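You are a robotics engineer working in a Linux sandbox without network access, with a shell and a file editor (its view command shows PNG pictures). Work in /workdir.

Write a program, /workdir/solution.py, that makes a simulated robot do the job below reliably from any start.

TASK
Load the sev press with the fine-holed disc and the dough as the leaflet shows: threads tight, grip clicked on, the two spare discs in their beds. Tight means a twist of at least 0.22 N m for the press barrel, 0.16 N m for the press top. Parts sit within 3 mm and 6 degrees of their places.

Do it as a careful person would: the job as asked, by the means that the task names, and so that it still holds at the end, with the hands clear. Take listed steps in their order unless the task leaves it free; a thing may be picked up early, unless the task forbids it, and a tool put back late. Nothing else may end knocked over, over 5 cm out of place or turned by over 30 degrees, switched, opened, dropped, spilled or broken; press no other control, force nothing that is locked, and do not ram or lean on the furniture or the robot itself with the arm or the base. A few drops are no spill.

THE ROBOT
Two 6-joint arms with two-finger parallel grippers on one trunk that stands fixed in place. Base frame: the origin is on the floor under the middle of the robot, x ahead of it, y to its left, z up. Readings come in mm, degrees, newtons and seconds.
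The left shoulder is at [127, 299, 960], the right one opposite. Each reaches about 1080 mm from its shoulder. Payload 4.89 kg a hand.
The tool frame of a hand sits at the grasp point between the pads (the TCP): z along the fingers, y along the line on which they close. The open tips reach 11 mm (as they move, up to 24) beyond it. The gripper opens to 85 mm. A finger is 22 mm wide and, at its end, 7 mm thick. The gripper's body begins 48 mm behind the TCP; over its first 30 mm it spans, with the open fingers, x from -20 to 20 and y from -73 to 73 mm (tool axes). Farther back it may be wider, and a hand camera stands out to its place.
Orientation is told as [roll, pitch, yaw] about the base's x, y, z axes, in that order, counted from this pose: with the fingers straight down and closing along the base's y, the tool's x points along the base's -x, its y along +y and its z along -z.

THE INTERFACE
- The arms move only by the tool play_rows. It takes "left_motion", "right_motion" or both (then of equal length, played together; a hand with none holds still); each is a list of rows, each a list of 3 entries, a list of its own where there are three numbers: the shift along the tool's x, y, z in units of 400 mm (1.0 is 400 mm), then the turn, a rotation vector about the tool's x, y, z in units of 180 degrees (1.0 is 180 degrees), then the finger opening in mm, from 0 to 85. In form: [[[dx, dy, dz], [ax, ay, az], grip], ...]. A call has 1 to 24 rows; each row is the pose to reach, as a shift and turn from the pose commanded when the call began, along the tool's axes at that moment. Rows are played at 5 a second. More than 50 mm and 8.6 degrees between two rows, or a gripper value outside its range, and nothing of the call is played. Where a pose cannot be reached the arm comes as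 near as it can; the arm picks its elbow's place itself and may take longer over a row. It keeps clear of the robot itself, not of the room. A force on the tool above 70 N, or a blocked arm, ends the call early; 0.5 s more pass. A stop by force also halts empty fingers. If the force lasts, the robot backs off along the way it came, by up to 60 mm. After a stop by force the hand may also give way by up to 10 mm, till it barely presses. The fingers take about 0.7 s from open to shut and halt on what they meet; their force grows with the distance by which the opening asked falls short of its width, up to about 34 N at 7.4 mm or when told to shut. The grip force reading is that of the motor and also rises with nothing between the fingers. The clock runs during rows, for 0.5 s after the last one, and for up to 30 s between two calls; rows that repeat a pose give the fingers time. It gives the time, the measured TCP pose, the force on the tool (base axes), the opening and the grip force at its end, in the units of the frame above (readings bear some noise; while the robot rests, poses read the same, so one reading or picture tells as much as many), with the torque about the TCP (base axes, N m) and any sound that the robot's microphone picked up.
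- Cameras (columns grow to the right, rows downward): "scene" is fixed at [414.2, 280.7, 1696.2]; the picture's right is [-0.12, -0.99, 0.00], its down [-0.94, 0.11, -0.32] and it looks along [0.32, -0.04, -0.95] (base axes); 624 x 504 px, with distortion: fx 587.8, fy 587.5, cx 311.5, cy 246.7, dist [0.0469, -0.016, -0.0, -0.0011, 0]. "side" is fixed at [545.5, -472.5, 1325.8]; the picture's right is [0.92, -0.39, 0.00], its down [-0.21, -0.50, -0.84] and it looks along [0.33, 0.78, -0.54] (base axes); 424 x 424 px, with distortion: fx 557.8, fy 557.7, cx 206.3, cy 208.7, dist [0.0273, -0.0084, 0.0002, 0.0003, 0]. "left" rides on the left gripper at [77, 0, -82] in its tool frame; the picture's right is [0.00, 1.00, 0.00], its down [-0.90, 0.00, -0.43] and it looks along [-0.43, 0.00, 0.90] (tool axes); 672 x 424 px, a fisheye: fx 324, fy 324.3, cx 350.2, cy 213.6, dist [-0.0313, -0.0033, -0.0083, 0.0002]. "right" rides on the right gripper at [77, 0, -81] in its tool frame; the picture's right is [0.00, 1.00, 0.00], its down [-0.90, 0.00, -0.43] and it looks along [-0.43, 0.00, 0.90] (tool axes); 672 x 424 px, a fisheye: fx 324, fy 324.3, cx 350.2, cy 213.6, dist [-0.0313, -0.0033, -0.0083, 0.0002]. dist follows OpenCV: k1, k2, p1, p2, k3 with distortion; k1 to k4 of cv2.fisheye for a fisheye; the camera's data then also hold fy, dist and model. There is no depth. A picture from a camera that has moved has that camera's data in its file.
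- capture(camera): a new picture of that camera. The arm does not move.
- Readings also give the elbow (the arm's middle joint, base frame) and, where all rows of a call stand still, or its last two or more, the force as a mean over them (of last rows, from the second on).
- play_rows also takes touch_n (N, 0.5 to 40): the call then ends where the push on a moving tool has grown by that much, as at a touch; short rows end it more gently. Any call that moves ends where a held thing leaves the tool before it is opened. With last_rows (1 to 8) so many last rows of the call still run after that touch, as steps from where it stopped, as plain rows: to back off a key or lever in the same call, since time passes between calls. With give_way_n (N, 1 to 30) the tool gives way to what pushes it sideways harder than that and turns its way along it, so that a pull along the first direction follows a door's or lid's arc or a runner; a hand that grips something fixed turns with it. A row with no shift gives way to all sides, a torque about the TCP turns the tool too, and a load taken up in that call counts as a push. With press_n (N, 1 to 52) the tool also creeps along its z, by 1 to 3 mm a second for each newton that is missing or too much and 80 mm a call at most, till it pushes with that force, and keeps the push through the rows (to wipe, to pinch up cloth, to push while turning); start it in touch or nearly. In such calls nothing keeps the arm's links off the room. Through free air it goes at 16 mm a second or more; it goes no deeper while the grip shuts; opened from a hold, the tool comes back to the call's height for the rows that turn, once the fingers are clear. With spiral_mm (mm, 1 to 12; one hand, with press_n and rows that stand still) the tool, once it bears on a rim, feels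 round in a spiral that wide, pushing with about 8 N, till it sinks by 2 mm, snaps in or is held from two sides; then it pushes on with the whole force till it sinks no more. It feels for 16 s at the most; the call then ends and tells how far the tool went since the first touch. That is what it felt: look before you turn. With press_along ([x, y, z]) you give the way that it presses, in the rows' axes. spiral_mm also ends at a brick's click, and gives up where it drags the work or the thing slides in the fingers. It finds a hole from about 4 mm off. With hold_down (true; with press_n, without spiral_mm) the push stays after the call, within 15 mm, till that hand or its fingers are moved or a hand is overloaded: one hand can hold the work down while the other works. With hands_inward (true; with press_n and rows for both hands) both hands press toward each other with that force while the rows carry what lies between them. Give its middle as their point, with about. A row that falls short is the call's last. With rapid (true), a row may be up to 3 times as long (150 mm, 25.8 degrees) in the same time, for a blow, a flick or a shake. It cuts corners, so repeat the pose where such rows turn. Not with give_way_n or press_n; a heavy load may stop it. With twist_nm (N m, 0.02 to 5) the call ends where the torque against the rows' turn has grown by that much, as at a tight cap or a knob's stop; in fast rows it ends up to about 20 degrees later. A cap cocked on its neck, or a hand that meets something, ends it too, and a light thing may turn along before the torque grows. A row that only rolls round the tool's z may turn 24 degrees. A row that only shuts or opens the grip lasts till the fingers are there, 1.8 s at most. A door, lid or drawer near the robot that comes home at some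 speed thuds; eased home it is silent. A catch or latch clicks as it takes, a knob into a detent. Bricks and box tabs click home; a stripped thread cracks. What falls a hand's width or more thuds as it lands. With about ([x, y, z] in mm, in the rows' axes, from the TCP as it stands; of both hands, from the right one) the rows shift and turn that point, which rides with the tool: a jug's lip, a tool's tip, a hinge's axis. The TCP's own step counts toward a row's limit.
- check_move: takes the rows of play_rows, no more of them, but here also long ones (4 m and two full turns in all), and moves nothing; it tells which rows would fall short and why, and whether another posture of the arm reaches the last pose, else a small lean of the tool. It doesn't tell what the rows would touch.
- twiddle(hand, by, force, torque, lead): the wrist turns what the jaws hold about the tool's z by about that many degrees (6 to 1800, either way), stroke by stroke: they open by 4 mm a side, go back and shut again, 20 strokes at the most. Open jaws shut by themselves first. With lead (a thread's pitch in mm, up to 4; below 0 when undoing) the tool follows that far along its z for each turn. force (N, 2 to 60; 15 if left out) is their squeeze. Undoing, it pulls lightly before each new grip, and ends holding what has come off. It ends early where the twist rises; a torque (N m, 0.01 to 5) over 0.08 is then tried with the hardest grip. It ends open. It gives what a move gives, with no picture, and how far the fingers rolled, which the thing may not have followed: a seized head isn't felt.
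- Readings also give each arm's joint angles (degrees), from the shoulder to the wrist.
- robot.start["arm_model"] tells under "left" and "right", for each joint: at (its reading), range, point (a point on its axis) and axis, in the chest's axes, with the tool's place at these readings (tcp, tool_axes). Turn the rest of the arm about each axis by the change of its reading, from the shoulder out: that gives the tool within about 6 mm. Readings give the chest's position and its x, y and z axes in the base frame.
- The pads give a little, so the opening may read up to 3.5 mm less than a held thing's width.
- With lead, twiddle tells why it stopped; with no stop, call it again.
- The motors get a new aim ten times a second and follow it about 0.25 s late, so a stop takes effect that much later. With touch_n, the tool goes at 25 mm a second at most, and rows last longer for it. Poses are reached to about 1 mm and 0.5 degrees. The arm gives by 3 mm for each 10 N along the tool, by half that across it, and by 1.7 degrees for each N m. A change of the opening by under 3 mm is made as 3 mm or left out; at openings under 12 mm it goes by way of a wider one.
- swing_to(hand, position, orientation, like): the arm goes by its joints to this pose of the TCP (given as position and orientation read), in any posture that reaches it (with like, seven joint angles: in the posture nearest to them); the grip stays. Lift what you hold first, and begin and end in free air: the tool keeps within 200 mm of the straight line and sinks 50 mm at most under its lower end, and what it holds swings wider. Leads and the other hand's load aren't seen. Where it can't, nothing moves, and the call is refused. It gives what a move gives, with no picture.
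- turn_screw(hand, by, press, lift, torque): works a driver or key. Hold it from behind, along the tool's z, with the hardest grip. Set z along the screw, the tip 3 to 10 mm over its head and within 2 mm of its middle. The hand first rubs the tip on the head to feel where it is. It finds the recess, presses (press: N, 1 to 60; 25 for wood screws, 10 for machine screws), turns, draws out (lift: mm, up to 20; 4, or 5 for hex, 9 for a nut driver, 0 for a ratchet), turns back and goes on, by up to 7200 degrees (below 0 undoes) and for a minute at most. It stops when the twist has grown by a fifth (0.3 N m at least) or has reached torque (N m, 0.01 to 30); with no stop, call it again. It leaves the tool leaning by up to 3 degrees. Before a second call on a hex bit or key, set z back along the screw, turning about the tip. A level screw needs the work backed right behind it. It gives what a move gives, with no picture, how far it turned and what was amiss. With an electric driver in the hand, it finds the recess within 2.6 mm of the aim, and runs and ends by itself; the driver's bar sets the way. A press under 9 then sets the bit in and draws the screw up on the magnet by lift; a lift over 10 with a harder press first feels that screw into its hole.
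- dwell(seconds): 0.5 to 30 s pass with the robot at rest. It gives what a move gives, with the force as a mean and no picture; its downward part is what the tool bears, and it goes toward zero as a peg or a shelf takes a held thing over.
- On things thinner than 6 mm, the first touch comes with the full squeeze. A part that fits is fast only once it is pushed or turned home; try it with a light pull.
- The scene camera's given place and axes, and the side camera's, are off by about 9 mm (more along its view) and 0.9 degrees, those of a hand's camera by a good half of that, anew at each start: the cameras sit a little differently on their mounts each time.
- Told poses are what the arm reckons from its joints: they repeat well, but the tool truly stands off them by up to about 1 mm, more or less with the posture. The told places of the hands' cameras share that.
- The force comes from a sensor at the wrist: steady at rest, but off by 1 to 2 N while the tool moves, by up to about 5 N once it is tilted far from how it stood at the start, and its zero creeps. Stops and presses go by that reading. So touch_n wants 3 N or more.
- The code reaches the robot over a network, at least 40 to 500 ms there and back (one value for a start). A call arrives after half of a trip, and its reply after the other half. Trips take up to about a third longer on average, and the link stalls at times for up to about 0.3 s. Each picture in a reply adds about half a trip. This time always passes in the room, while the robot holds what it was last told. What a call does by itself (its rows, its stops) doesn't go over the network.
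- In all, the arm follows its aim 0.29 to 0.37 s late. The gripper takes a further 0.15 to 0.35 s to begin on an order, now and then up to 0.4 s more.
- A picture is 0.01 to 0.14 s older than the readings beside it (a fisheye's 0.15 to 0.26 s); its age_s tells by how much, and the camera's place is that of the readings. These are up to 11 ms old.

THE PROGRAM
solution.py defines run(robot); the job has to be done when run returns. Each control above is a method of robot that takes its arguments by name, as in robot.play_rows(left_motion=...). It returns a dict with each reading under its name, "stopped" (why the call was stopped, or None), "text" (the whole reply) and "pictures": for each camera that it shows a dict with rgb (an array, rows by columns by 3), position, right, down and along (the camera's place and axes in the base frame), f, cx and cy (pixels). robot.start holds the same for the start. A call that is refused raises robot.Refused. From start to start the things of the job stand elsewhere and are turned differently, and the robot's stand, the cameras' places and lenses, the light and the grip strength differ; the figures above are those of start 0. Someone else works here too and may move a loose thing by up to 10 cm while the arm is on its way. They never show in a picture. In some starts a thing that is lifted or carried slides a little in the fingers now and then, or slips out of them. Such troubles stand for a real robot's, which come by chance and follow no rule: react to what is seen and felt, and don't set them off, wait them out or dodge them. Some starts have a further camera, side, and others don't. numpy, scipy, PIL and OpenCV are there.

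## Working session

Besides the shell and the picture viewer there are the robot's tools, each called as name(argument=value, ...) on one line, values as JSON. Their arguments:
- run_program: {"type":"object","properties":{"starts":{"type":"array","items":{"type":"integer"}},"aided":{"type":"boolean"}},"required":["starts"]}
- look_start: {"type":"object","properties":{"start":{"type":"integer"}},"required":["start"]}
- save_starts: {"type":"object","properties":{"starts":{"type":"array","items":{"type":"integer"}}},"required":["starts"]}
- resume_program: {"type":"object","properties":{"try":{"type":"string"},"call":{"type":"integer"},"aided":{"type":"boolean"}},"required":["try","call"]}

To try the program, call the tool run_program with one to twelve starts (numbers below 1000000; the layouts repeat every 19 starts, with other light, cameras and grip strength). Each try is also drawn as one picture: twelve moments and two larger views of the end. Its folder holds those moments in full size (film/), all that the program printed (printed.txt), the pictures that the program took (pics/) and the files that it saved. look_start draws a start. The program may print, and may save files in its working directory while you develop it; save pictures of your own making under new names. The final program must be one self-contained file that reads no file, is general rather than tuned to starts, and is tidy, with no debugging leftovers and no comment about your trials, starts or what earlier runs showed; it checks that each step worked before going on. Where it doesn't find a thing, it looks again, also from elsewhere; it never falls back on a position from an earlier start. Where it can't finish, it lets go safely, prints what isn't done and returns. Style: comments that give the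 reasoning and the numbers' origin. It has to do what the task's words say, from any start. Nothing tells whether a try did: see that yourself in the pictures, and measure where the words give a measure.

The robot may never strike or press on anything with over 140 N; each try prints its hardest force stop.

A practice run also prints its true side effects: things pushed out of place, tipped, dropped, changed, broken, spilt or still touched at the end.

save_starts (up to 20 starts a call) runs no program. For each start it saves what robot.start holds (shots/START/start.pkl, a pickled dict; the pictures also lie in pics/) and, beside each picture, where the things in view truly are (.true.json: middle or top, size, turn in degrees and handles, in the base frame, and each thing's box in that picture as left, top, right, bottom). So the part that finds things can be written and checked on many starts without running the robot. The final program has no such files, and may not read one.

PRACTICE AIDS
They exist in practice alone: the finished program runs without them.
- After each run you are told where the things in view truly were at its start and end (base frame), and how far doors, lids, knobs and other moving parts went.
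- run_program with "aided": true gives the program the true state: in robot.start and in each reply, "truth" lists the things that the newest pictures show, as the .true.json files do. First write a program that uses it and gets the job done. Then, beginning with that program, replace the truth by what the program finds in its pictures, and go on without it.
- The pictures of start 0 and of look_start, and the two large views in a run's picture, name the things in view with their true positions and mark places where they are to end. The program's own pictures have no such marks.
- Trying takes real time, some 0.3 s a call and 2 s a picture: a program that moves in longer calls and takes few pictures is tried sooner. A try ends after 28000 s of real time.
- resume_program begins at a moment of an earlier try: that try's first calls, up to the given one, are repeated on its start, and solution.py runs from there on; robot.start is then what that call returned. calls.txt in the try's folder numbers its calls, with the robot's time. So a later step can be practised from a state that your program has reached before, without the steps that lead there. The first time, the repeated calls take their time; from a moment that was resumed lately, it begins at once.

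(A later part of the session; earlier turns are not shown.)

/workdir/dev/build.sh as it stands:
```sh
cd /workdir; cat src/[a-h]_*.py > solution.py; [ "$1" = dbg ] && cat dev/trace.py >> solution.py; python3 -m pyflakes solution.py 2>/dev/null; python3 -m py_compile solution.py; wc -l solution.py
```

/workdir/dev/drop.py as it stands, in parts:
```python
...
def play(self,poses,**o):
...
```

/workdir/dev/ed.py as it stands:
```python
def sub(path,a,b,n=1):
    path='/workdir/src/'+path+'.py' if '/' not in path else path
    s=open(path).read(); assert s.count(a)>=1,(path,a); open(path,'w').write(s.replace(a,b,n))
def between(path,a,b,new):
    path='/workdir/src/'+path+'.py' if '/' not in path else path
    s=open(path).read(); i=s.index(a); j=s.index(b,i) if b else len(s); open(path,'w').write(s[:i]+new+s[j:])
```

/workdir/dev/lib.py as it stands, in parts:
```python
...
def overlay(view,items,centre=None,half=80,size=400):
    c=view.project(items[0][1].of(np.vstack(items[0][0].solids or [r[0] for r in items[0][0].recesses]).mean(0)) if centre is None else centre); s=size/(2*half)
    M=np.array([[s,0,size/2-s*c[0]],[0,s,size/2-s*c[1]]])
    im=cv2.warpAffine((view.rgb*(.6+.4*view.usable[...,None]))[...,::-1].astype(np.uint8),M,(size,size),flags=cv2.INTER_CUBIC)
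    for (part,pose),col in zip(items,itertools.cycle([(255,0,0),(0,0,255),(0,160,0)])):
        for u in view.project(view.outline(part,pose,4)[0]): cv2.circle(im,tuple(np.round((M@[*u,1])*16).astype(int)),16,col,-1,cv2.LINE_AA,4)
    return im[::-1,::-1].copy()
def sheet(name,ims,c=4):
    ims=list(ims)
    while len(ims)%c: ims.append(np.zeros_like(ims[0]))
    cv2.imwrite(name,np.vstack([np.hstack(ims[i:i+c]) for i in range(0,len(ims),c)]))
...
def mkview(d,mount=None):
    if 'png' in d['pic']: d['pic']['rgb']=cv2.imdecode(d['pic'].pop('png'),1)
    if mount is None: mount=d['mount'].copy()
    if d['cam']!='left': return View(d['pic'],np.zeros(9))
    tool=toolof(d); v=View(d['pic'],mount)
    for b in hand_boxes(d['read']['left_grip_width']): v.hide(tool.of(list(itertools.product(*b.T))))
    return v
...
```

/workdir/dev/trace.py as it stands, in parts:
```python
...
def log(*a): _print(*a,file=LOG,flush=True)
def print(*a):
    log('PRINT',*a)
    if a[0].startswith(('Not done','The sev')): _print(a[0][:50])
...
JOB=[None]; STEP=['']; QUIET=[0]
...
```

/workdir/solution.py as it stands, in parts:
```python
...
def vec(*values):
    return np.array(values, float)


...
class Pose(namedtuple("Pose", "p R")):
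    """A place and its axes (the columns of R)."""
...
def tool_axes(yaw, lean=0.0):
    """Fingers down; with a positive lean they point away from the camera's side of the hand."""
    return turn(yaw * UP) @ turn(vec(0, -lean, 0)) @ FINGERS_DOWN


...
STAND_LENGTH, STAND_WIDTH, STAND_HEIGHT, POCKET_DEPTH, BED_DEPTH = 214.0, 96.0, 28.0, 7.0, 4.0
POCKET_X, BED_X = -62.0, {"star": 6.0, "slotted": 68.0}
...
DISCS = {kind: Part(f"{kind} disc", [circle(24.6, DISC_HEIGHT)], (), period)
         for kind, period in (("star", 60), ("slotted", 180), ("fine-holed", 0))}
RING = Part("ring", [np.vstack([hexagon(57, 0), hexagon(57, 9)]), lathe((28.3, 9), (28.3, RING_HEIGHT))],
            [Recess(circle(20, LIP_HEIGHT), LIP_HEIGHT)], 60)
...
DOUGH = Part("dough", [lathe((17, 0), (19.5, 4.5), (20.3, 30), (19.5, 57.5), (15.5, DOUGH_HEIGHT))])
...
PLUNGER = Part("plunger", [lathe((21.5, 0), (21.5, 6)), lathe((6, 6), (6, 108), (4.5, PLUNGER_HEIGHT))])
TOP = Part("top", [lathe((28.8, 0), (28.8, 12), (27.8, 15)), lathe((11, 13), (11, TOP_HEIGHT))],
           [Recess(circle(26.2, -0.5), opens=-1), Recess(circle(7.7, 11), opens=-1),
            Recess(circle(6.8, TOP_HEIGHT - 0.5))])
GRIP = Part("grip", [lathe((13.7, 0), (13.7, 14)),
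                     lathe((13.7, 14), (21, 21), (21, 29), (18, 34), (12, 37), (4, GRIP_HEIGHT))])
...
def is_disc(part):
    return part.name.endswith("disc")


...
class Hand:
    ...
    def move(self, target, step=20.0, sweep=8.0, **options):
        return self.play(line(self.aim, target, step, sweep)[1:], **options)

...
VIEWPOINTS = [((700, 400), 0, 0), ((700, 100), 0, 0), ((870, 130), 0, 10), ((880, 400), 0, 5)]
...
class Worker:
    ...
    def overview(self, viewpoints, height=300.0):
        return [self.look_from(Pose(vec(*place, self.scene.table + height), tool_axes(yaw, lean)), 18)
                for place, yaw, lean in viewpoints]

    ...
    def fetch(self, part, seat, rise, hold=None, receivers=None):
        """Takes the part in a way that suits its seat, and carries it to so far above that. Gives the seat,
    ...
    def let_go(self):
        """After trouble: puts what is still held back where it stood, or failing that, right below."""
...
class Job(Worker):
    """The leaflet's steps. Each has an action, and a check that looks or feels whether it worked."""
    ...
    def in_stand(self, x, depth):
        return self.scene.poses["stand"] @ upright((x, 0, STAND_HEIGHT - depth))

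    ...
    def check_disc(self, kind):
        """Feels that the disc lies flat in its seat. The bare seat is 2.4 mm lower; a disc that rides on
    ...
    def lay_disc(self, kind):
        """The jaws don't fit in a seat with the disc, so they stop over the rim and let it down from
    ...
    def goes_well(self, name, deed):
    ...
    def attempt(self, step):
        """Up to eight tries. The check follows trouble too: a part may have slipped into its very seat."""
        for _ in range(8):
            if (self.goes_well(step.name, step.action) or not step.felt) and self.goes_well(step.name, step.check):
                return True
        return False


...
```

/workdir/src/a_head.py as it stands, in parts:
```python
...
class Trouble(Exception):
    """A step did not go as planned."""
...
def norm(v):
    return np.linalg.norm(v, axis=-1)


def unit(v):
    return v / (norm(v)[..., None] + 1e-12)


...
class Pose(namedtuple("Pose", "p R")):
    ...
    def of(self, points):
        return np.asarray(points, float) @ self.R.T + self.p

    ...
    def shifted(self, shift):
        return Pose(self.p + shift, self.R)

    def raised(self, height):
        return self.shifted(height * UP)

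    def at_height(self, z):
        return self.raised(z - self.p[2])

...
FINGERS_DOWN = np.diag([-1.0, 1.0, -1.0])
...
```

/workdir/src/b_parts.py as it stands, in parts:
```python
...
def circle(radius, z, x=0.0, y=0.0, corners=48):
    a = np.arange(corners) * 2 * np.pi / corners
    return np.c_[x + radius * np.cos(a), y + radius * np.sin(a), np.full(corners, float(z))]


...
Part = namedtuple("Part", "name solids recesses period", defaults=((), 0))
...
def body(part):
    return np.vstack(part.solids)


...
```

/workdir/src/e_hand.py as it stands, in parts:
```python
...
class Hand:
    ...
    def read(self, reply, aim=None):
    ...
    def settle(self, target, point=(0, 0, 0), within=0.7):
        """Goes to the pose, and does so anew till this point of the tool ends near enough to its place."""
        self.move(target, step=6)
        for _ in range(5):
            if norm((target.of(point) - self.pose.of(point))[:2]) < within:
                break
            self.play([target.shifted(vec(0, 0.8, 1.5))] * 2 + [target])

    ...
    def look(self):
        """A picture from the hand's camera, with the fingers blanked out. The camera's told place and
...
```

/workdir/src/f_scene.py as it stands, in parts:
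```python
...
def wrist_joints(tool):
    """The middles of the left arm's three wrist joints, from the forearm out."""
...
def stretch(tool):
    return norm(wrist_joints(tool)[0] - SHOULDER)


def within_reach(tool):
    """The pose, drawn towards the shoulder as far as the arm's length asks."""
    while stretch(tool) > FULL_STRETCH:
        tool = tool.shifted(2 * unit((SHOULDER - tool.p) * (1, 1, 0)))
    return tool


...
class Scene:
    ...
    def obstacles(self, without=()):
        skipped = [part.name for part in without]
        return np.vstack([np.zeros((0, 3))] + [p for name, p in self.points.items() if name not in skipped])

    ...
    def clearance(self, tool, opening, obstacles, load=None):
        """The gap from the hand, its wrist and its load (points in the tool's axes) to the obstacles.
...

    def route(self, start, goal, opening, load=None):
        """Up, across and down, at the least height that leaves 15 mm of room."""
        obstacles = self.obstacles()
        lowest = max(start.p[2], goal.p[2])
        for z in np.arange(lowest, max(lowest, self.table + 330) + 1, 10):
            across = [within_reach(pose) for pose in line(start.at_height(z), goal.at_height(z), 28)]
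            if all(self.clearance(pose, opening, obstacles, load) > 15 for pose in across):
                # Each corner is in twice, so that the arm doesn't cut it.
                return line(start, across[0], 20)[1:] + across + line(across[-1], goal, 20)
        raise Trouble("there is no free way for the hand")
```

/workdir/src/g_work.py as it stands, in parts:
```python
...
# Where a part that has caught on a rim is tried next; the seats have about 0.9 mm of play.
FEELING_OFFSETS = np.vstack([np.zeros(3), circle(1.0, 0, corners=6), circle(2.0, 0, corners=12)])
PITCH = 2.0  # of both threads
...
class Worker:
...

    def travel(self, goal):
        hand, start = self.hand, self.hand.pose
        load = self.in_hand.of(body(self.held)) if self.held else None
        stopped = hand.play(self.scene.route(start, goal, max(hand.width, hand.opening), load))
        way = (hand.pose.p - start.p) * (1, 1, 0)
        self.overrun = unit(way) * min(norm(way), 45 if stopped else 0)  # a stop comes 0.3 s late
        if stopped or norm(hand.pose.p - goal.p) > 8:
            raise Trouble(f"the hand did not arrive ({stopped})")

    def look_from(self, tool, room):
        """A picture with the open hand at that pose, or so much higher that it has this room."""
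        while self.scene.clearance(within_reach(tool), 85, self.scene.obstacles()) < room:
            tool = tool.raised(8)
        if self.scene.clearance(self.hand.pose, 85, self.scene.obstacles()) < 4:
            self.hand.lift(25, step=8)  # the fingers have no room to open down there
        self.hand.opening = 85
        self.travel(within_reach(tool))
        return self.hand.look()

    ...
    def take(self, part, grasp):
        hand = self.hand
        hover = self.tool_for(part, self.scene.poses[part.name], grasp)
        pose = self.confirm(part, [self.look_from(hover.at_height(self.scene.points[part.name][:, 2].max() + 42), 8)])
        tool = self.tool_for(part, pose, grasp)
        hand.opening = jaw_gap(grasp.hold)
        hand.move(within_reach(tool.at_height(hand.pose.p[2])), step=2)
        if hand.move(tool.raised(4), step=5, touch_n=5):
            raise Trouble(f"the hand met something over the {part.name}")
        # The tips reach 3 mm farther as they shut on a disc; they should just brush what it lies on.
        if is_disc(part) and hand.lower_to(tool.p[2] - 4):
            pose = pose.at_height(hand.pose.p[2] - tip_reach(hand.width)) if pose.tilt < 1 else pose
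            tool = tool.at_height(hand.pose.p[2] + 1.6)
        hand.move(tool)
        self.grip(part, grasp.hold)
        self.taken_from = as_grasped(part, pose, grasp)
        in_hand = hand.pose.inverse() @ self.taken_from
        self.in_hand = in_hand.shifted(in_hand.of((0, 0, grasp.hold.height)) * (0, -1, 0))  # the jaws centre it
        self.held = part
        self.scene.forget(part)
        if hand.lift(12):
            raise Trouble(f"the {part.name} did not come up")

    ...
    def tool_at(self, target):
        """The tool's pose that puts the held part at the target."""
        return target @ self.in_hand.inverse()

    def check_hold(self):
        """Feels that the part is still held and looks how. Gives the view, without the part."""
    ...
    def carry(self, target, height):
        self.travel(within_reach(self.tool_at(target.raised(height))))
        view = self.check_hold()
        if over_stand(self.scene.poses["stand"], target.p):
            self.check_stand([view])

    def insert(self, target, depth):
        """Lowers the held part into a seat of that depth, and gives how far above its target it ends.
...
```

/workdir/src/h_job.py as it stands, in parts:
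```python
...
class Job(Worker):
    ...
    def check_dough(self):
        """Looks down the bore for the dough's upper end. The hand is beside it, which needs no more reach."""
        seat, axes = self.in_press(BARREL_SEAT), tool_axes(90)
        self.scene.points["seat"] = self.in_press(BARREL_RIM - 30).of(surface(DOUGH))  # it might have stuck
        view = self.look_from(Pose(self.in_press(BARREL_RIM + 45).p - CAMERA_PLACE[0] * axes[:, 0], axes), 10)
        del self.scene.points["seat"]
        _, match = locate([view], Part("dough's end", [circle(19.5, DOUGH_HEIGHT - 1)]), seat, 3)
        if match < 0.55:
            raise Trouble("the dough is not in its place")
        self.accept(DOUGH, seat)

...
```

```bash
cd /workdir && python3 - <<'E'
import sys; sys.path.insert(0,'dev')
from ed import *
sub('h_job','if match < 0.55:\n            raise Trouble("the dough is not in its place")','if match < 0.45:  # the empty bore matches about 0.3\n            raise Trouble("the dough is not in its place")')
sub('g_work','''        hand = self.hand
        for count, offset in enumerate(FEELING_OFFSETS):
            tool = self.tool_at(target)
            hand.settle(tool.raised(depth + 3).shifted(offset), self.in_hand.p)
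''','''        hand = self.hand
        spins = (0, 3.5, -3.5) if self.held.period else (0,)  # the jaws may have turned it as they shut
        for count, trial in enumerate([*map(target.spun, spins), *map(target.shifted, FEELING_OFFSETS)]):
            tool = self.tool_at(trial)
            hand.settle(tool.raised(depth + 3), self.in_hand.p)
''')
sub('g_work','np.vstack([np.zeros(3), circle(1.0, 0, corners=6)','np.vstack([circle(1.0, 0, corners=6)')
sub('f_scene','''    def route(self''','''    def clear_over(self, tool, room, opening, load=None):
        """The pose, brought within reach and so much higher that the hand has this room."""
        while self.clearance(within_reach(tool), opening, self.obstacles(), load) < room:
            tool = tool.raised(8)
        return within_reach(tool)

    def route(self''')
sub('g_work','''        while self.scene.clearance(within_reach(tool), 85, self.scene.obstacles()) < room:
            tool = tool.raised(8)
''','')
sub('g_work','''        self.travel(within_reach(tool))
        return self.hand.look()''','''        self.travel(self.scene.clear_over(tool, room, 85))
        return self.hand.look()''')
sub('g_work','''    def travel(self, goal):
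        hand, start = self.hand, self.hand.pose
        load = self.in_hand.of(body(self.held)) if self.held else None
        stopped = hand.play(self.scene.route(start, goal, max(hand.width, hand.opening), load))
''','''    def load(self):
        return self.in_hand.of(body(self.held)) if self.held else None

    def travel(self, goal):
        hand, start = self.hand, self.hand.pose
        stopped = hand.play(self.scene.route(start, goal, max(hand.width, hand.opening), self.load()))
''')
sub('g_work','''        self.travel(within_reach(self.tool_at(target.raised(height))))
        view = self.check_hold()
''','''        """Brings the held part to so far above the target. It stays low till it is a hand's span from
        there: from a height, a part that slips out would bounce off the table."""
        hand, goal = self.hand, within_reach(self.tool_at(target.raised(height)))
        way = (goal.p - hand.pose.p) * (1, 1, 0)
        if goal.p[2] > hand.pose.p[2] + 80 and norm(way) > 150:
            near = goal.shifted(-110 * unit(way)).at_height(hand.pose.p[2] + 10)
            self.travel(self.scene.clear_over(near, 17, hand.width, self.load()))
        self.travel(goal)
        view = self.check_hold()
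''')
E
cat dev/drop.py dev/z1.py; cat dev/lib.py | head -40
```

```text
# ======== practice only: lets go of parts at random points of a carry
RNG=np.random.default_rng(); DROPS={}; P_DROP=0.6; N_DROP=1; TIP=[0]
_play=Hand.play
def play(self,poses,**o):
    J=JOB[0]; who=sys._getframe(2).f_code.co_name
    if J and J.held and who=='carry' and len(poses)>5 and DROPS.get((STEP[0],J.held.name),0)<N_DROP and RNG.random()<P_DROP*(0.5 if 'barrel into' in STEP[0] else 1) and (N_DROP==1 or sys._getframe(3).f_code.co_name=='fetch'):
        DROPS[STEP[0],J.held.name]=DROPS.get((STEP[0],J.held.name),0)+1
        k=RNG.integers(1,len(poses)-3); first=max(0,k-15)
        if first: _play(self,poses[:first])
        if TIP[0]:
            _play(self,poses[first:k]); _play(self,line(self.aim,self.aim.at_height(860)@Pose(np.zeros(3),turn(vec(0,TIP[0],0))),20)[1:])
            poses=[self.aim]*30; first=0;k=1
        rows=self.rows(poses[first:k+4]); at=poses[k]@J.in_hand
        for r in rows[k-first:]: r[2]=self.width+12
        self.read(self.robot.play_rows(left_motion=rows))
        log('   DROP',J.held.name,fmt(at))
        self.open_to(self.opening)
        self.stopped='dropped'; return self.stopped
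    return _play(self,poses,**o)
Hand.play=play

P_DROP=1; N_DROP=9
def _run(robot):
    job=Job(robot); JOB[0]=job
    job.right.move(Pose(vec(480, -330, 1080), tool_axes(0)), step=40)
    steps=job.steps(); job.attempt(steps[0])
    job.scene.poses['ring0']=job.in_stand(POCKET_X,POCKET_DEPTH)
    for part,h,n in ((DISCS['star'],0,3),(DISCS['slotted'],0,3),(GRIP,163,4),(TOP,150,3),(DOUGH,100,3),(PLUNGER,110,3)):
        for i in range(n):
            STEP[0]=part.name; log('=====',part.name,i)
            globals()['P_DROP']=i<n-1
            TIP[0]=70 if part.name in('top',) else 25 if part.name in('dough','plunger') else 0
            if is_disc(part):
                k=part.name.split()[0]
                job.goes_well(part.name,lambda:job.lay_disc(k))
                if job.goes_well(part.name,lambda:job.check_disc(k)): break
            elif job.goes_well(part.name,lambda:job.fetch(part,job.in_stand(POCKET_X,POCKET_DEPTH).raised(h),28)):
                log('PRINT FETCHED: fetched'); job.let_go()
    job.overview(VIEWPOINTS)
import glob,pickle,sys,json
for f in sorted(glob.glob('/workdir/src/[a-y]_*.py')): exec(compile(open(f).read(),f,'exec'))
np.set_printoptions(precision=2,suppress=True,linewidth=170)
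def overlay(view,items,centre=None,half=80,size=400):
    c=view.project(items[0][1].of(np.vstack(items[0][0].solids or [r[0] for r in items[0][0].recesses]).mean(0)) if centre is None else centre); s=size/(2*half)
    M=np.array([[s,0,size/2-s*c[0]],[0,s,size/2-s*c[1]]])
    im=cv2.warpAffine((view.rgb*(.6+.4*view.usable[...,None]))[...,::-1].astype(np.uint8),M,(size,size),flags=cv2.INTER_CUBIC)
    for (part,pose),col in zip(items,itertools.cycle([(255,0,0),(0,0,255),(0,160,0)])):
        for u in view.project(view.outline(part,pose,4)[0]): cv2.circle(im,tuple(np.round((M@[*u,1])*16).astype(int)),16,col,-1,cv2.LINE_AA,4)
    return im[::-1,::-1].copy()
def sheet(name,ims,c=4):
    ims=list(ims)
    while len(ims)%c: ims.append(np.zeros_like(ims[0]))
    cv2.imwrite(name,np.vstack([np.hstack(ims[i:i+c]) for i in range(0,len(ims),c)]))
def toolof(d):
    r=d['read']; return Pose(vec(*r['left_position']),Rotation.from_euler('xyz',r['left_orientation'],degrees=True).as_matrix()@FINGERS_DOWN)
def mount0(D): return np.r_[np.zeros(6),np.mean([toolof(d).of(CAMERA_PLACE)-d['pic']['position'] for d in D if d['cam']=='left'],0)]
def mkview(d,mount=None):
    if 'png' in d['pic']: d['pic']['rgb']=cv2.imdecode(d['pic'].pop('png'),1)
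    if mount is None: mount=d['mount'].copy()
    if d['cam']!='left': return View(d['pic'],np.zeros(9))
    tool=toolof(d); v=View(d['pic'],mount)
    for b in hand_boxes(d['read']['left_grip_width']): v.hide(tool.of(list(itertools.product(*b.T))))
    return v
def tpose(t):
    if t['tilt']>45:
        R=turn(t['yaw']*UP)@turn(vec(0,90,0)); return Pose(vec(*t['centre'])-52.5*R[:,2],R)
    return upright([*t['centre'][:2],t['foot_top_z'][0]],t['yaw'])
def load(run): return pickle.load(open(glob.glob(f'/workdir/runs/{run}*/D.pkl')[0],'rb'))
def shapefit(sets,make,x,fr=SLIDE_SPIN):
    def cost(x):
        part=make(*x); r=[]
        for vs,g in sets:
            p,m=fit(vs,part,g,fr,(2,2))
            for v in vs:
                X,n=v.outline(part,p); u=v.project(X); mi,h=v.nearest_edges(u,n,2.5); k=(sample(v.usable,u[None])[0]>.99); r+=list(np.where(h>5,mi,2)[k])
        return np.mean(np.log1p((np.array(r)/.5)**2))
    x=np.array(x,float); best=cost(x); b0=best
    for st in (.8,.4,.2,.1):
        for _ in range(3):
```

```bash
cd /workdir && cat > dev/z3.py <<'E'

P_DROP=1; N_DROP=9
def _run(robot):
    job=Job(robot); JOB[0]=job
    job.right.move(Pose(vec(480, -330, 1080), tool_axes(0)), step=40)
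    steps=job.steps(); job.attempt(steps[0])
    for part,h,tip in ((DISCS['star'],0,0),(DISCS['slotted'],0,0),(RING,0,0),(DOUGH,100,45),(GRIP,163,35),(PLUNGER,110,45),(TOP,150,0)):
        for i in range(4):
            STEP[0]=part.name; log('=====',part.name,i)
            globals()['P_DROP']=i==0; TIP[0]=tip
            if is_disc(part):
                k=part.name.split()[0]
                job.goes_well(part.name,lambda:job.lay_disc(k))
                if job.goes_well(part.name,lambda:job.check_disc(k)): log('PRINT FETCHED: seated'); break
            elif job.goes_well(part.name,lambda:job.fetch(part,job.in_stand(POCKET_X,POCKET_DEPTH).raised(h),28)):
                log('PRINT FETCHED: fetched'); job.let_go(); break
    job.overview(VIEWPOINTS)
E
sed -i 's/at_height(860)/at_height(max(self.aim.p[2],830))/' dev/drop.py
sh dev/build.sh dbg; cat dev/drop.py dev/z3.py >> solution.py
```

```text
1811 solution.py
```

run_program(starts=[48,50,51,52], aided=true)

```text
start 48: the program ran to its end; ended at 1554 s after 761 calls; force stops 0; side effects: none; picture: runs/072_start48/film.png
truly, at the start (base frame, mm): sev press stand middle [824.0, 243.0, 754.0], turned 90.0 degrees; six-sided ring middle [672.0, 350.0, 749.0], turned 179.0 degrees; fine-holed disc middle [720.0, 199.0, 761.0], turned -86.0 degrees; potato dough roll middle [633.0, 248.0, 770.0], turned 113.0 degrees; plunger middle [861.0, 408.0, 795.0], turned -59.0 degrees; star disc middle [725.0, 121.0, 761.0], turned -86.0 degrees; slotted disc middle [714.0, 277.0, 761.0], turned -86.0 degrees; press barrel middle [755.0, 449.0, 765.0], turned -26.0 degrees; press top middle [647.0, 437.0, 753.0], turned 88.0 degrees; wooden palm grip middle [683.0, 19.0, 759.0],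 turned -40.0 degrees; disc board middle [720.0, 199.0, 750.0], turned -86.0 degrees; steel saucer middle [857.0, 50.0, 745.0], turned 180.0 degrees; folded blue t-shirt middle [825.0, -178.0, 771.0], turned -89.0 degrees; folded blue t-shirt middle [823.0, -175.0, 750.0], turned -91.0 degrees
truly, at the end (base frame, mm): sev press stand middle [824.0, 243.0, 754.0], turned 90.0 degrees; six-sided ring middle [691.0, 328.0, 749.0], turned -168.0 degrees; fine-holed disc middle [720.0, 198.0, 761.0], turned -87.0 degrees; potato dough roll middle [677.0, 239.0, 764.0], turned 89.0 degrees; plunger middle [825.0, 409.0, 795.0], turned -54.0 degrees; star disc middle [771.0, 180.0, 761.0], turned -89.0 degrees; slotted disc middle [823.0, 312.0, 765.0], turned -89.0 degrees; press barrel middle [769.0, 478.0, 765.0], turned 65.0 degrees; press top middle [759.0, 377.0, 753.0], turned -167.0 degrees; wooden palm grip middle [689.0, 68.0, 759.0], turned 109.0 degrees; sev press leaflet middle [1035.0, 223.0, 873.0], turned -89.0 degrees; disc board middle [720.0, 198.0, 750.0], turned -87.0 degrees

start 50: the program ran to its end; ended at 879 s after 482 calls; force stops 0; side effects: none; picture: runs/072_start50/film.png
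truly, at the start (base frame, mm): sev press stand middle [881.0, 284.0, 754.0], turned -93.0 degrees; six-sided ring middle [660.0, 389.0, 749.0], turned -175.0 degrees; fine-holed disc middle [769.0, 309.0, 761.0], turned -92.0 degrees; potato dough roll middle [654.0, 197.0, 770.0], turned -146.0 degrees; plunger middle [626.0, 513.0, 795.0], turned 137.0 degrees; star disc middle [767.0, 231.0, 761.0], turned -92.0 degrees; slotted disc middle [771.0, 387.0, 761.0], turned -92.0 degrees; press barrel middle [720.0, 542.0, 765.0], turned -74.0 degrees; press top middle [875.0, 471.0, 753.0], turned 93.0 degrees; wooden palm grip middle [673.0, 65.0, 759.0], turned 84.0 degrees
truly, at the end (base frame, mm): sev press stand middle [881.0, 284.0, 754.0], turned -93.0 degrees; six-sided ring middle [713.0, 376.0, 749.0], turned -170.0 degrees; fine-holed disc middle [769.0, 311.0, 761.0], turned -90.0 degrees; potato dough roll middle [749.0, 265.0, 767.0], turned -86.0 degrees; plunger middle [664.0, 439.0, 795.0], turned 140.0 degrees; star disc middle [881.0, 276.0, 765.0], turned -93.0 degrees; slotted disc middle [876.0, 215.0, 765.0], turned -93.0 degrees; press barrel middle [720.0, 542.0, 765.0], turned -74.0 degrees; press top middle [880.0, 412.0, 768.0], turned 95.0 degrees; wooden palm grip middle [783.0, 115.0, 759.0], turned 120.0 degrees; sev press leaflet middle [1057.0, 238.0, 873.0], turned -88.0 degrees; disc board middle [769.0, 309.0, 750.0], turned -92.0 degrees; steel saucer middle [857.0, 100.0, 745.0], turned 180.0 degrees

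start 51: the program ran to its end; ended at 1078 s after 567 calls; force stops 0; side effects: none; picture: runs/072_start51/film.png
truly, at the start (base frame, mm): sev press stand middle [830.0, 294.0, 754.0], turned -78.0 degrees; six-sided ring middle [643.0, 391.0, 749.0], turned 160.0 degrees; fine-holed disc middle [684.0, 175.0, 761.0], turned -98.0 degrees; potato dough roll middle [927.0, 100.0, 770.0], turned -9.0 degrees; plunger middle [923.0, 481.0, 795.0], turned 155.0 degrees; star disc middle [673.0, 98.0, 761.0], turned -98.0 degrees; slotted disc middle [694.0, 253.0, 761.0], turned -98.0 degrees; press barrel middle [735.0, 486.0, 792.0], turned -163.0 degrees; press top middle [833.0, 495.0, 753.0], turned -142.0 degrees; wooden palm grip middle [766.0, 136.0, 759.0], turned 78.0 degrees; disc board middle [684.0, 175.0, 750.0], turned -98.0 degrees
truly, at the end (base frame, mm): sev press stand middle [830.0, 294.0, 754.0], turned -78.0 degrees; six-sided ring middle [642.0, 391.0, 749.0], turned 160.0 degrees; fine-holed disc middle [684.0, 176.0, 761.0], turned -96.0 degrees; potato dough roll middle [862.0, 202.0, 798.0], turned -1.0 degrees; plunger middle [902.0, 480.0, 795.0], turned 161.0 degrees; star disc middle [709.0, 134.0, 748.0], turned -99.0 degrees; slotted disc middle [845.0, 227.0, 765.0], turned -79.0 degrees; press barrel middle [735.0, 486.0, 792.0], turned -163.0 degrees; press top middle [820.0, 374.0, 781.0], turned -98.0 degrees; wooden palm grip middle [808.0, 139.0, 759.0], turned 138.0 degrees; sev press leaflet middle [1071.0, 290.0, 873.0], turned -90.0 degrees; disc board middle [684.0, 175.0, 750.0], turned -98.0 degrees; steel saucer middle [857.0, 96.0, 745.0], turned -176.0 degrees

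start 52: the program ran to its end; ended at 978 s after 495 calls; force stops 0; side effects: none; picture: runs/072_start52/film.png
truly, at the start (base frame, mm): sev press stand middle [851.0, 235.0, 754.0], turned 69.0 degrees; six-sided ring middle [620.0, 306.0, 749.0], turned 145.0 degrees; fine-holed disc middle [685.0, 139.0, 761.0], turned -80.0 degrees; potato dough roll middle [638.0, -17.0, 770.0], turned -103.0 degrees; plunger middle [660.0, 417.0, 795.0], turned -87.0 degrees; star disc middle [698.0, 62.0, 761.0], turned -80.0 degrees; slotted disc middle [672.0, 216.0, 761.0], turned -80.0 degrees; press barrel middle [768.0, 431.0, 765.0], turned 169.0 degrees; press top middle [914.0, 440.0, 753.0], turned -155.0 degrees; wooden palm grip middle [766.0, 13.0, 759.0], turned -9.0 degrees; disc board middle [685.0, 139.0, 750.0], turned -80.0 degrees; folded blue t-shirt middle [825.0, -178.0, 771.0], turned -89.0 degrees; steel saucer middle [857.0, 50.0, 745.0], turned 180.0 degrees
truly, at the end (base frame, mm): sev press stand middle [851.0, 235.0, 754.0], turned 69.0 degrees; six-sided ring middle [807.0, 190.0, 777.0], turned 130.0 degrees; fine-holed disc middle [686.0, 139.0, 761.0], turned -80.0 degrees; potato dough roll middle [657.0, -8.0, 770.0], turned -60.0 degrees; plunger middle [671.0, 302.0, 795.0], turned -76.0 degrees; star disc middle [853.0, 242.0, 765.0], turned -112.0 degrees; slotted disc middle [876.0, 299.0, 765.0], turned -111.0 degrees; press barrel middle [768.0, 431.0, 765.0], turned 169.0 degrees; press top middle [914.0, 449.0, 753.0], turned -156.0 degrees; wooden palm grip middle [690.0, 20.0, 762.0], turned 176.0 degrees; sev press leaflet middle [1076.0, 218.0, 873.0], turned -89.0 degrees; disc board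 middle [686.0, 139.0, 750.0], turned -80.0 degrees
```

```bash
cd /workdir && python3 dev/ev.py $(ls runs | grep ^072) | grep -v "^==\|DROP"
```

```text
# 072_start48
  51 TRUE star disc [771, 180, 761] -89.0 58 [739, 784]
  78 > look_closely star disc [797.2 214.8 793.9] -> (0.82 <[772.7 180.1 760.7] y164.9 t58.5>) 1.7s
  78 ! the star disc cannot be set upright
   ! the star disc cannot be set upright
   ! the star disc cannot be set upright
  144 > look_closely slotted disc [714.6 276.5 762.2] -> (0.93 <[714.5 276.6 759.8] y87.8 t0.0>) 1.5s
  171 ! seated
  204 > look_closely ring [690.9 327.9 749.] -> (1.00 <[691. 328. 739.8] y71.7 t0.0>) 14.6s
  216 ! fetched
  273 > look_closely dough [678. 239.1 760.1] -> (0.76 <[649.9 240.3 757.8] y-0.2 t76.0>) 3.0s
  282 > look_closely dough [616.4 249.2 822.8] -> (0.41 <[653.4 250.8 760.1] y-20.9 t90.0>) 3.1s
  298 ! the hand did not arrive (None)
  321 ! the hand did not arrive (None)
  325 SLID dough [1.1 -0. -5.] [0. 17.1 -0.]
  344 ! the hand did not arrive (None)
  387 > look_closely grip [723.9 -14.9 758.8] -> (0.69 <[726. -13.6 778.1] y-115.5 t169.5>) 4.6s
  396 > look_closely grip [672. 19.3 814.5] -> (0.54 <[726.5 -17.4 777.8] y165.0 t180.0>) 4.5s
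  405 > look_closely grip [905. -20.6 893.7] -> (0.27 <[926.7 1.2 780.8] y55.1 t71.0>) 4.5s
  443 > look_closely grip [664.4 44.1 761.2] -> (0.86 <[653.5 28.9 760.6] y59.4 t90.2>) 4.6s
  469 ! fetched
  509 > look_closely plunger [825.1 409.1 794.8] -> (0.93 <[825.2 408.8 739.8] y-150.1 t0.0>) 16.2s
  521 ! fetched
  559 > look_closely top [736.4 309.2 808.4] -> (0.38 <[739.6 258. 778.6] y3.3 t90.0>) 7.8s
  568 > look_closely top [773.8 181. 763.4] -> (0.35 <[823.7 181.1 759.8] y-0.6 t0.0>) 9.1s
  577 > look_closely top [960.9 -33.6 845.7] -> (0.55 <[993.9 -87.2 772.] y105.9 t110.1>) 7.2s
  599 > look_closely top [736.4 309.2 808.4] -> (0.36 <[739.8 258.2 778.6] y3.9 t90.0>) 7.9s
  608 > look_closely top [774. 180.8 762.7] -> (0.34 <[824.1 183.5 760.4] y2.1 t13.8>) 9.2s
  608 ! the top is not to be seen
  629 > look_closely top [736.4 309.2 808.4] -> (0.35 <[739.6 257.5 778.6] y3.9 t90.0>) 7.6s
  638 > look_closely top [773.6 181.4 763.1] -> (0.34 <[824. 181.8 760.2] y0.3 t13.9>) 9.3s
  647 > look_closely top [965. -35.3 843.] -> (0.57 <[1000.2 -88.2 768.6] y100.3 t90.0>) 7.9s
  669 > look_closely top [736.4 309.2 808.4] -> (0.38 <[759. 378.5 768.6] y-119.8 t90.0>) 7.7s
  678 > look_closely top [773.7 180.7 762.6] -> (0.36 <[826.9 182.6 765.8] y118.2 t180.0>) 8.5s
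  678 ! the top is not to be seen
  700 > look_closely top [736.4 309.2 808.4] -> (0.39 <[759. 378.7 768.6] y-119.0 t90.0>) 7.3s
  709 > look_closely top [773.5 181.5 763.5] -> (0.35 <[824. 181.7 760.2] y1.9 t14.0>) 8.3s
  731 > look_closely top [736.4 309.2 808.4] -> (0.37 <[739.4 262.7 778.6] y3.5 t90.0>) 8.0s
  740 > look_closely top [679.7 239.1 768.6] -> (0.38 <[717.9 203.2 749.8] y11.7 t0.0>) 7.3s
  749 > look_closely top [773.6 180.2 763.3] -> (0.36 <[827. 183. 765.8] y179.1 t180.0>) 9.4s
  749 ! the top is not to be seen
# 072_start50
  51 TRUE star disc [816, 251, 757] -93.0 40 [740, 774]
  78 > look_closely star disc [839.4 260.8 793.] -> (0.88 <[817.6 251.9 754.5] y153.6 t40.7>) 1.7s
  90 SLID star disc [-0. 0.1 -2.5] [0. 0. 0.]
  105 ! seated
  120 TRUE slotted disc [814, 307, 755] -94.0 36 [740, 771]
  147 > look_closely slotted disc [840.8 275.3 793.1] -> (0.79 <[815.7 307.4 753.2] y-94.6 t36.2>) 2.2s
  179 ! seated
  212 > look_closely ring [713.8 377.1 748.] -> (0.96 <[713.7 376.9 738.8] y129.4 t0.0>) 14.2s
  223 ! fetched
  280 > look_closely dough [689.8 231.1 821.9] -> (0.46 <[709.5 276.7 738.8] y-27.9 t0.0>) 3.1s
  289 > look_closely dough [744.5 277.1 776.9] -> (0.79 <[719.5 263.3 766.4] y4.1 t89.6>) 2.9s
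  289 ! there is no room to take the dough
   ! there is no room to take the dough
   ! there is no room to take the dough
  325 > look_closely grip [663.1 65.5 823.2] -> (0.19 <[704.3 82.7 771.8] y38.4 t71.0>) 4.8s
  334 > look_closely grip [779.8 114.6 760.2] -> (0.96 <[798.1 117.2 751.8] y-169.4 t71.0>) 4.7s
  360 ! fetched
  401 > look_closely plunger [663.7 440.4 793.8] -> (0.98 <[664. 440.1 738.8] y-60.4 t0.0>) 12.8s
  413 ! fetched
  452 > look_closely top [880.6 390.9 951.1] -> (0.83 <[878.9 406.3 756.] y88.7 t37.0>) 8.7s
  463 SLID top [-0.3 0.2 -0.] [0. -4.2 0.]
  463 ! fetched
# 072_start51
  51 TRUE star disc [709, 134, 748] -99.0 16 [740, 756]
  77 > look_closely star disc [732.3 170.1 804.2] -> (0.83 <[708.6 135.1 746.3] y21.0 t16.0>) 2.3s
  77 ! there is no room to take the star disc
   ! there is no room to take the star disc
   ! there is no room to take the star disc
  142 > look_closely slotted disc [693.9 253.4 762.1] -> (0.95 <[694.3 253.4 759.7] y-106.0 t0.0>) 1.5s
  178 ! seated
  210 > look_closely ring [641.7 392.7 748.9] -> (0.97 <[641.7 392.4 739.7] y40.6 t0.0>) 14.0s
  221 ! fetched
  224 SLID ring [-0.9 0.2 5.1] [0.2 0.3 0.]
  277 > look_closely dough [889.3 161.6 824.3] -> (0.75 <[861.5 204. 767.7] y57.2 t0.0>) 2.9s
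  286 > look_closely dough [863.4 204.4 789.2] -> (0.83 <[861.3 204.2 767.7] y-3.9 t0.0>) 3.1s
  314 ! the jaws did not get hold of the dough
  332 TRUE potato dough roll [817, 353, 919] 92.0 0 [889, 949]
  332 ! fetched
  335 TRUE potato dough roll [862, 203, 817] 0.0 0 [787, 847]
  335 SLID dough [0.7 -0.1 0.9] [0. -2.6 -0.]
  373 > look_closely grip [754.8 137.3 814.7] -> (0.60 <[811.7 141.1 777.7] y179.2 t180.0>) 4.8s
  382 > look_closely grip [810.6 143. 759.7] -> (0.70 <[811.3 145.9 777.5] y2.2 t169.1>) 4.5s
  393 SLID grip [0.6 -0.2 4.] [0. 0.4 0.]
  419 > look_closely grip [786.1 118.7 758.9] -> (0.84 <[776.2 135.9 760.5] y-60.0 t90.0>) 4.6s
  447 ! fetched
  450 SLID grip [0.1 0.3 3.1] [0. -0.6 0.]
  487 > look_closely plunger [902.6 481.9 794.7] -> (0.97 <[902.4 481.7 739.7] y3.1 t0.0>) 14.1s
  499 ! fetched
  538 > look_closely top [822.1 399.8 952.1] -> (0.89 <[819.1 374.8 767.7] y1.6 t0.0>) 8.0s
  549 ! fetched
# 072_start52
  51 TRUE star disc [760, 135, 755] -57.0 35 [736, 774]
  78 > look_closely star disc [788.8 167.5 793.] -> (0.88 <[760.3 134.9 753.] y-122.3 t35.1>) 1.5s
  105 ! seated
  120 TRUE slotted disc [706, 229, 752] -86.0 26 [737, 766]
  147 > look_closely slotted disc [731.4 239.8 793.4] -> (0.85 <[704.7 228.7 749.6] y-88.6 t26.0>) 1.6s
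  174 ! seated
  208 > look_closely ring [789.7 201.4 796.9] -> (0.85 <[806.7 190.4 767.1] y-110.4 t0.0>) 16.9s
  219 ! fetched
  278 > look_closely dough [673.8 -30. 759.4] -> (0.89 <[643.8 -28.2 759.4] y-4.2 t90.0>) 3.1s
  318 ! fetched
  361 > look_closely grip [689.5 19.6 758.3] -> (0.69 <[699.8 24.2 776.5] y-160.4 t143.9>) 5.3s
  370 > look_closely grip [758.4 12.8 805.4] -> (0.37 <[701.6 25.1 739.1] y-2.4 t0.0>) 4.4s
  379 > look_closely grip [903. -19. 893.] -> (0.30 <[863.2 22.5 777.1] y9.1 t180.0>) 4.4s
  379 ! there is no room to take the grip
   ! there is no room to take the grip
   ! there is no room to take the grip
  414 > look_closely plunger [670.5 302.6 794.1] -> (0.96 <[670.2 302.6 739.1] y0.1 t0.0>) 13.9s
  426 ! fetched
  464 > look_closely top [912.6 448.4 752.1] -> (0.98 <[912.5 448.3 739.1] y2.4 t0.0>) 7.8s
  476 ! fetched
```

```bash
cd /workdir
cat > tmp/t1.py <<'E'
exec(open('dev/lib.py').read())
ims=[]
for run,n,name in (('072_start48',78,'star disc'),('072_start48',273,'potato dough roll'),('072_start48',559,'press top'),('072_start50',289,'potato dough roll'),('072_start51',77,'star disc'),('072_start52',361,'wooden palm grip')):
    D=load(run); d=[d for d in D if d['n']<=n][-2]; v=mkview(d); c=vec(*d['truth'][name]['centre'])
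    P=[Pose(*p) for k,p in [x for x in D if 'star disc' in x['poses']][-1]['poses'].items() if 0]
    d0=[x for x in D if x['step']=='star disc'][0]
    posts=[(Part('p',[circle(15,0)]),Pose(*p)) for k,p in d0['poses'].items() if k.endswith('disc')]
    ims.append(overlay(v,posts,c,110,330))
sheet('tmp/a.png',ims,3)
E
python3 tmp/t1.py; sed 's/  */ /g' runs/072_start48/log.txt | grep -A14 "^\[282\]" | grep -v "#\|pinch\|mean_sq" | cut -c1-150;  sed 's/  */ /g' runs/072_start48/log.txt | grep  "^\[29[789]\]\|^\[32[01]\]" | cut -c1-110; sed 's/  */ /g' runs/072_start48/log.txt | awk '/^\[54[0-9]\]/{f=1} f' | grep -m1 -A13 "> update" | cut -c1-190
```

```text
 > look_closely dough [616.4 249.2 822.8] -> (0.41 <[653.4 250.8 760.1] y-20.9 t90.0>) 3.1s
 > plan dough [20] [108] 60 -> (G(0,30,1) <[664. 164. 739.8] y60.0 t0.0>) 0.1s
[283] travel<look_from [669. 240.5 834.7] [ -0.1 -30.3 -0.3] F [-1.4 -1. 2. ] T 0.03 w 85.1 0.1 
[284] look<look_from [668.9 240.5 834.6] [ -0.1 -30.2 -0.3] F [-1.5 -0.8 2.4] T 0.02 w 85.1 0.1 
 > locate [1] dough <[649.9 240.3 757.8] y-0.2 t76.0> -> (<[649.2 240.2 757.8] y-0.4 t76.0> 0.64) 0.0s
[286] take<tip_over [667.8 240.3 834.5] [ -0.1 -30.2 -0.3] F [-0.9 -0.4 1.8] T 0.0 w 59.2 0.0 
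[287] take<tip_over [668. 240.5 781.1] [ -0.1 -30.3 -0.3] F [-1.3 -0.5 1.6] T 0.0 w 59.2 0.1 
[288] take<tip_over [668. 240.6 776.4] [ -0.1 -30.2 -0.3] F [-1.3 -0.9 2. ] T 0.05 w 59.2 0.0 
[297] travel<carry [656.5 152.7 829. ] [ -0.8 72. -119. ] F [-1.8 -0.9 -5.5] T -0.19 w 36.5 1.9 
[298] travel<carry [656.8 153. 827.4] [ 0.4 72.2 -117.7] F [-2.1 -1. -5.9] T -0.22 w 36.5 2.7 
[299] travel<carry [668.4 239.7 819.4] [ 0.2 -30.1 -0.6] F [-1.1 -0.9 0.5] T 0.02 w 36.5 2.4 
[320] travel<carry [657.5 153.4 829. ] [ 0.3 72. -117.8] F [-1.6 -1.2 -5.4] T -0.16 w 36.8 1.7 
[321] travel<carry [657.7 153.7 828.8] [ 0.3 72. -117.7] F [-1.9 -1.1 -5.3] T -0.21 w 36.8 1.8 
 > update [4] [8] -> grip 1.00 fine-ho 0.99 ring 0.96 barrel 0.92 plunger 0.91 star di 0.69 dough 0.68 6.9s
 stand <[824.5 244.4 739.8] y90.5 t0.0>
 fine-holed disc <[720.7 198.5 759.8] y-28.0 t0.0>
 barrel <[816.8 456.4 764.5] y155.0 t90.0>
 leaflet <[941.6 95.7 739.8] y-89.1 t0.0>
 star disc <[760.2 378.7 759.8] y-15.0 t0.0>
 slotted disc <[823.9 312.4 763.8] y90.5 t0.0>
 ring <[690.9 328. 739.8] y12.1 t0.0>
 dough <[706.4 235.5 760.1] y175.3 t90.0>
 grip <[689.3 68.1 739.8] y-0.0 t0.0>
 plunger <[824.6 409.8 739.8] y-0.0 t0.0>
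 strays [array([773.8, 181. , 763.4]), array([1072.4, -75.5, 755.9]), array([960.9, -33.6, 845.7])]
[551] travel<look_from [736.1 309.1 849.4] [-0.1 -0.2 0. ] F [-1. -0.7 0.6] T -0.03 w 85.1 0.0 
[552] look<look_from [735.9 309.1 849.3] [-0.1 -0.2 0. ] F [-0.4 -0.4 0.8] T -0.03 w 85.1 0.2 
```

View /workdir/tmp/a.png

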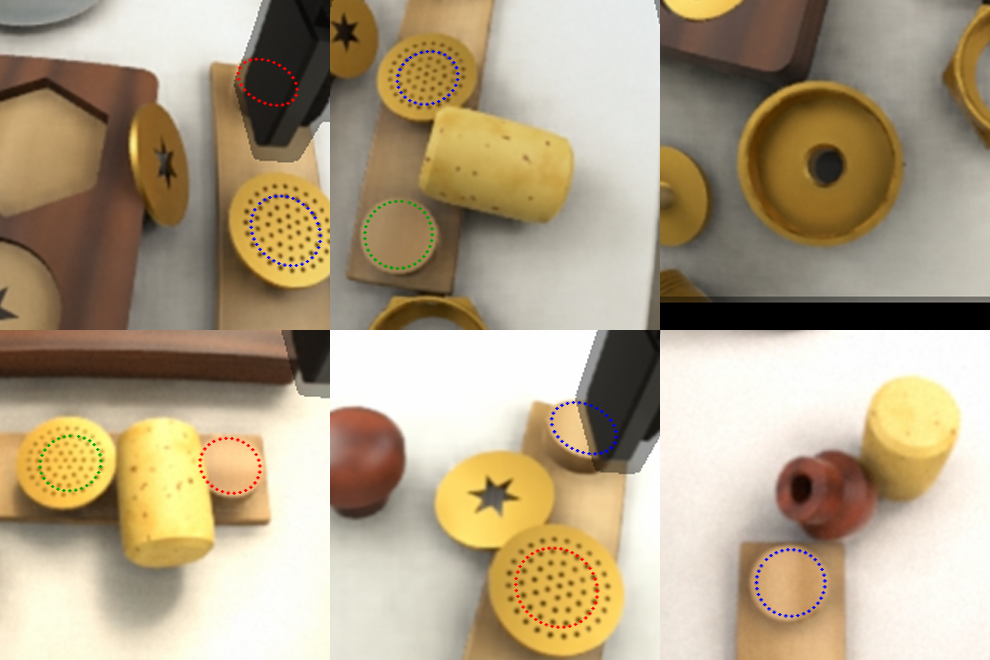

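```bash
cd /workdir && cat > tmp/t2.py <<'E'
exec(open('dev/lib.py').read())
import re
R=[]
for f in glob.glob('runs/0[5-7]*/log.txt'):
    for l in open(f):
        m=re.match(r'\[(\d+)\] (travel\S*|take\S*) \[([^\]]*)\] \[([^\]]*)\]',l)
        if m:
            p=vec(*m[3].split()); e=vec(*m[4].split())
            if abs(e[1])<40: continue
            t=Pose(p,Rotation.from_euler('xyz',e,degrees=True).as_matrix()@FINGERS_DOWN); w=wrist_joints(t)
            R.append((round(float(unit(w[0]-w[1])@t.R[:,2]),2),f.split('/')[1],m[1],int(stretch(t)),int(np.degrees(np.arccos(np.clip(unit(w[1]-w[2])@t.R[:,0],-1,1)))),e.round().tolist()))
R.sort(); seen=set(); S=[r for r in R if (r[0],r[1]) not in seen and not seen.add((r[0],r[1]))]
for r in S[:5]+S[-6:]: print(r)
d=pickle.load(open(glob.glob('shots/*/start.pkl')[0],'rb')); print([j['range'] for j in d['arm_model']['left']['joints']] if 'joints' in d['arm_model']['left'] else d['arm_model']['left'].keys())
D=load('072_start48'); print([d['read']['left_joint angles'] for d in D if 283<d['n']<303])
E
python3 tmp/t2.py; grep -c "did not arrive (None)" runs/0[5-7]*/log.txt | grep -v ":0"
```

```text
(-0.83, '068_start46', '197', 413, 107, [0.0, 58.0, 127.0])
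(-0.74, '072_start48', '444', 642, 49, [0.0, 55.0, 60.0])
(-0.73, '072_start48', '447', 642, 49, [0.0, 55.0, 60.0])
(-0.7, '068_start46', '198', 370, 145, [-0.0, 60.0, 150.0])
(-0.69, '068_start46', '201', 364, 146, [1.0, 60.0, 151.0])
(0.82, '059_start24', '194', 615, 79, [-0.0, 55.0, -90.0])
(0.82, '072_start52', '294', 581, 124, [-0.0, 60.0, -150.0])
(0.84, '068_start46', '150', 732, 117, [1.0, 60.0, -119.0])
(0.86, '072_start48', '415', 644, 72, [-0.0, 60.0, -120.0])
(0.86, '072_start51', '429', 685, 96, [-0.0, 60.0, -120.0])
(0.95, '072_start48', '297', 567, 76, [-1.0, 72.0, -119.0])
dict_keys(['at', 'range', 'point', 'axis', 'slides', 'tcp', 'tool_axes'])
[[5.2, 29.8, 0.0, 119.0, 178.9, 92.4, 4.2], [5.3, 34.4, 0.0, 119.2, 183.5, 92.5, 4.0]]
runs/072_start48/log.txt:3
```

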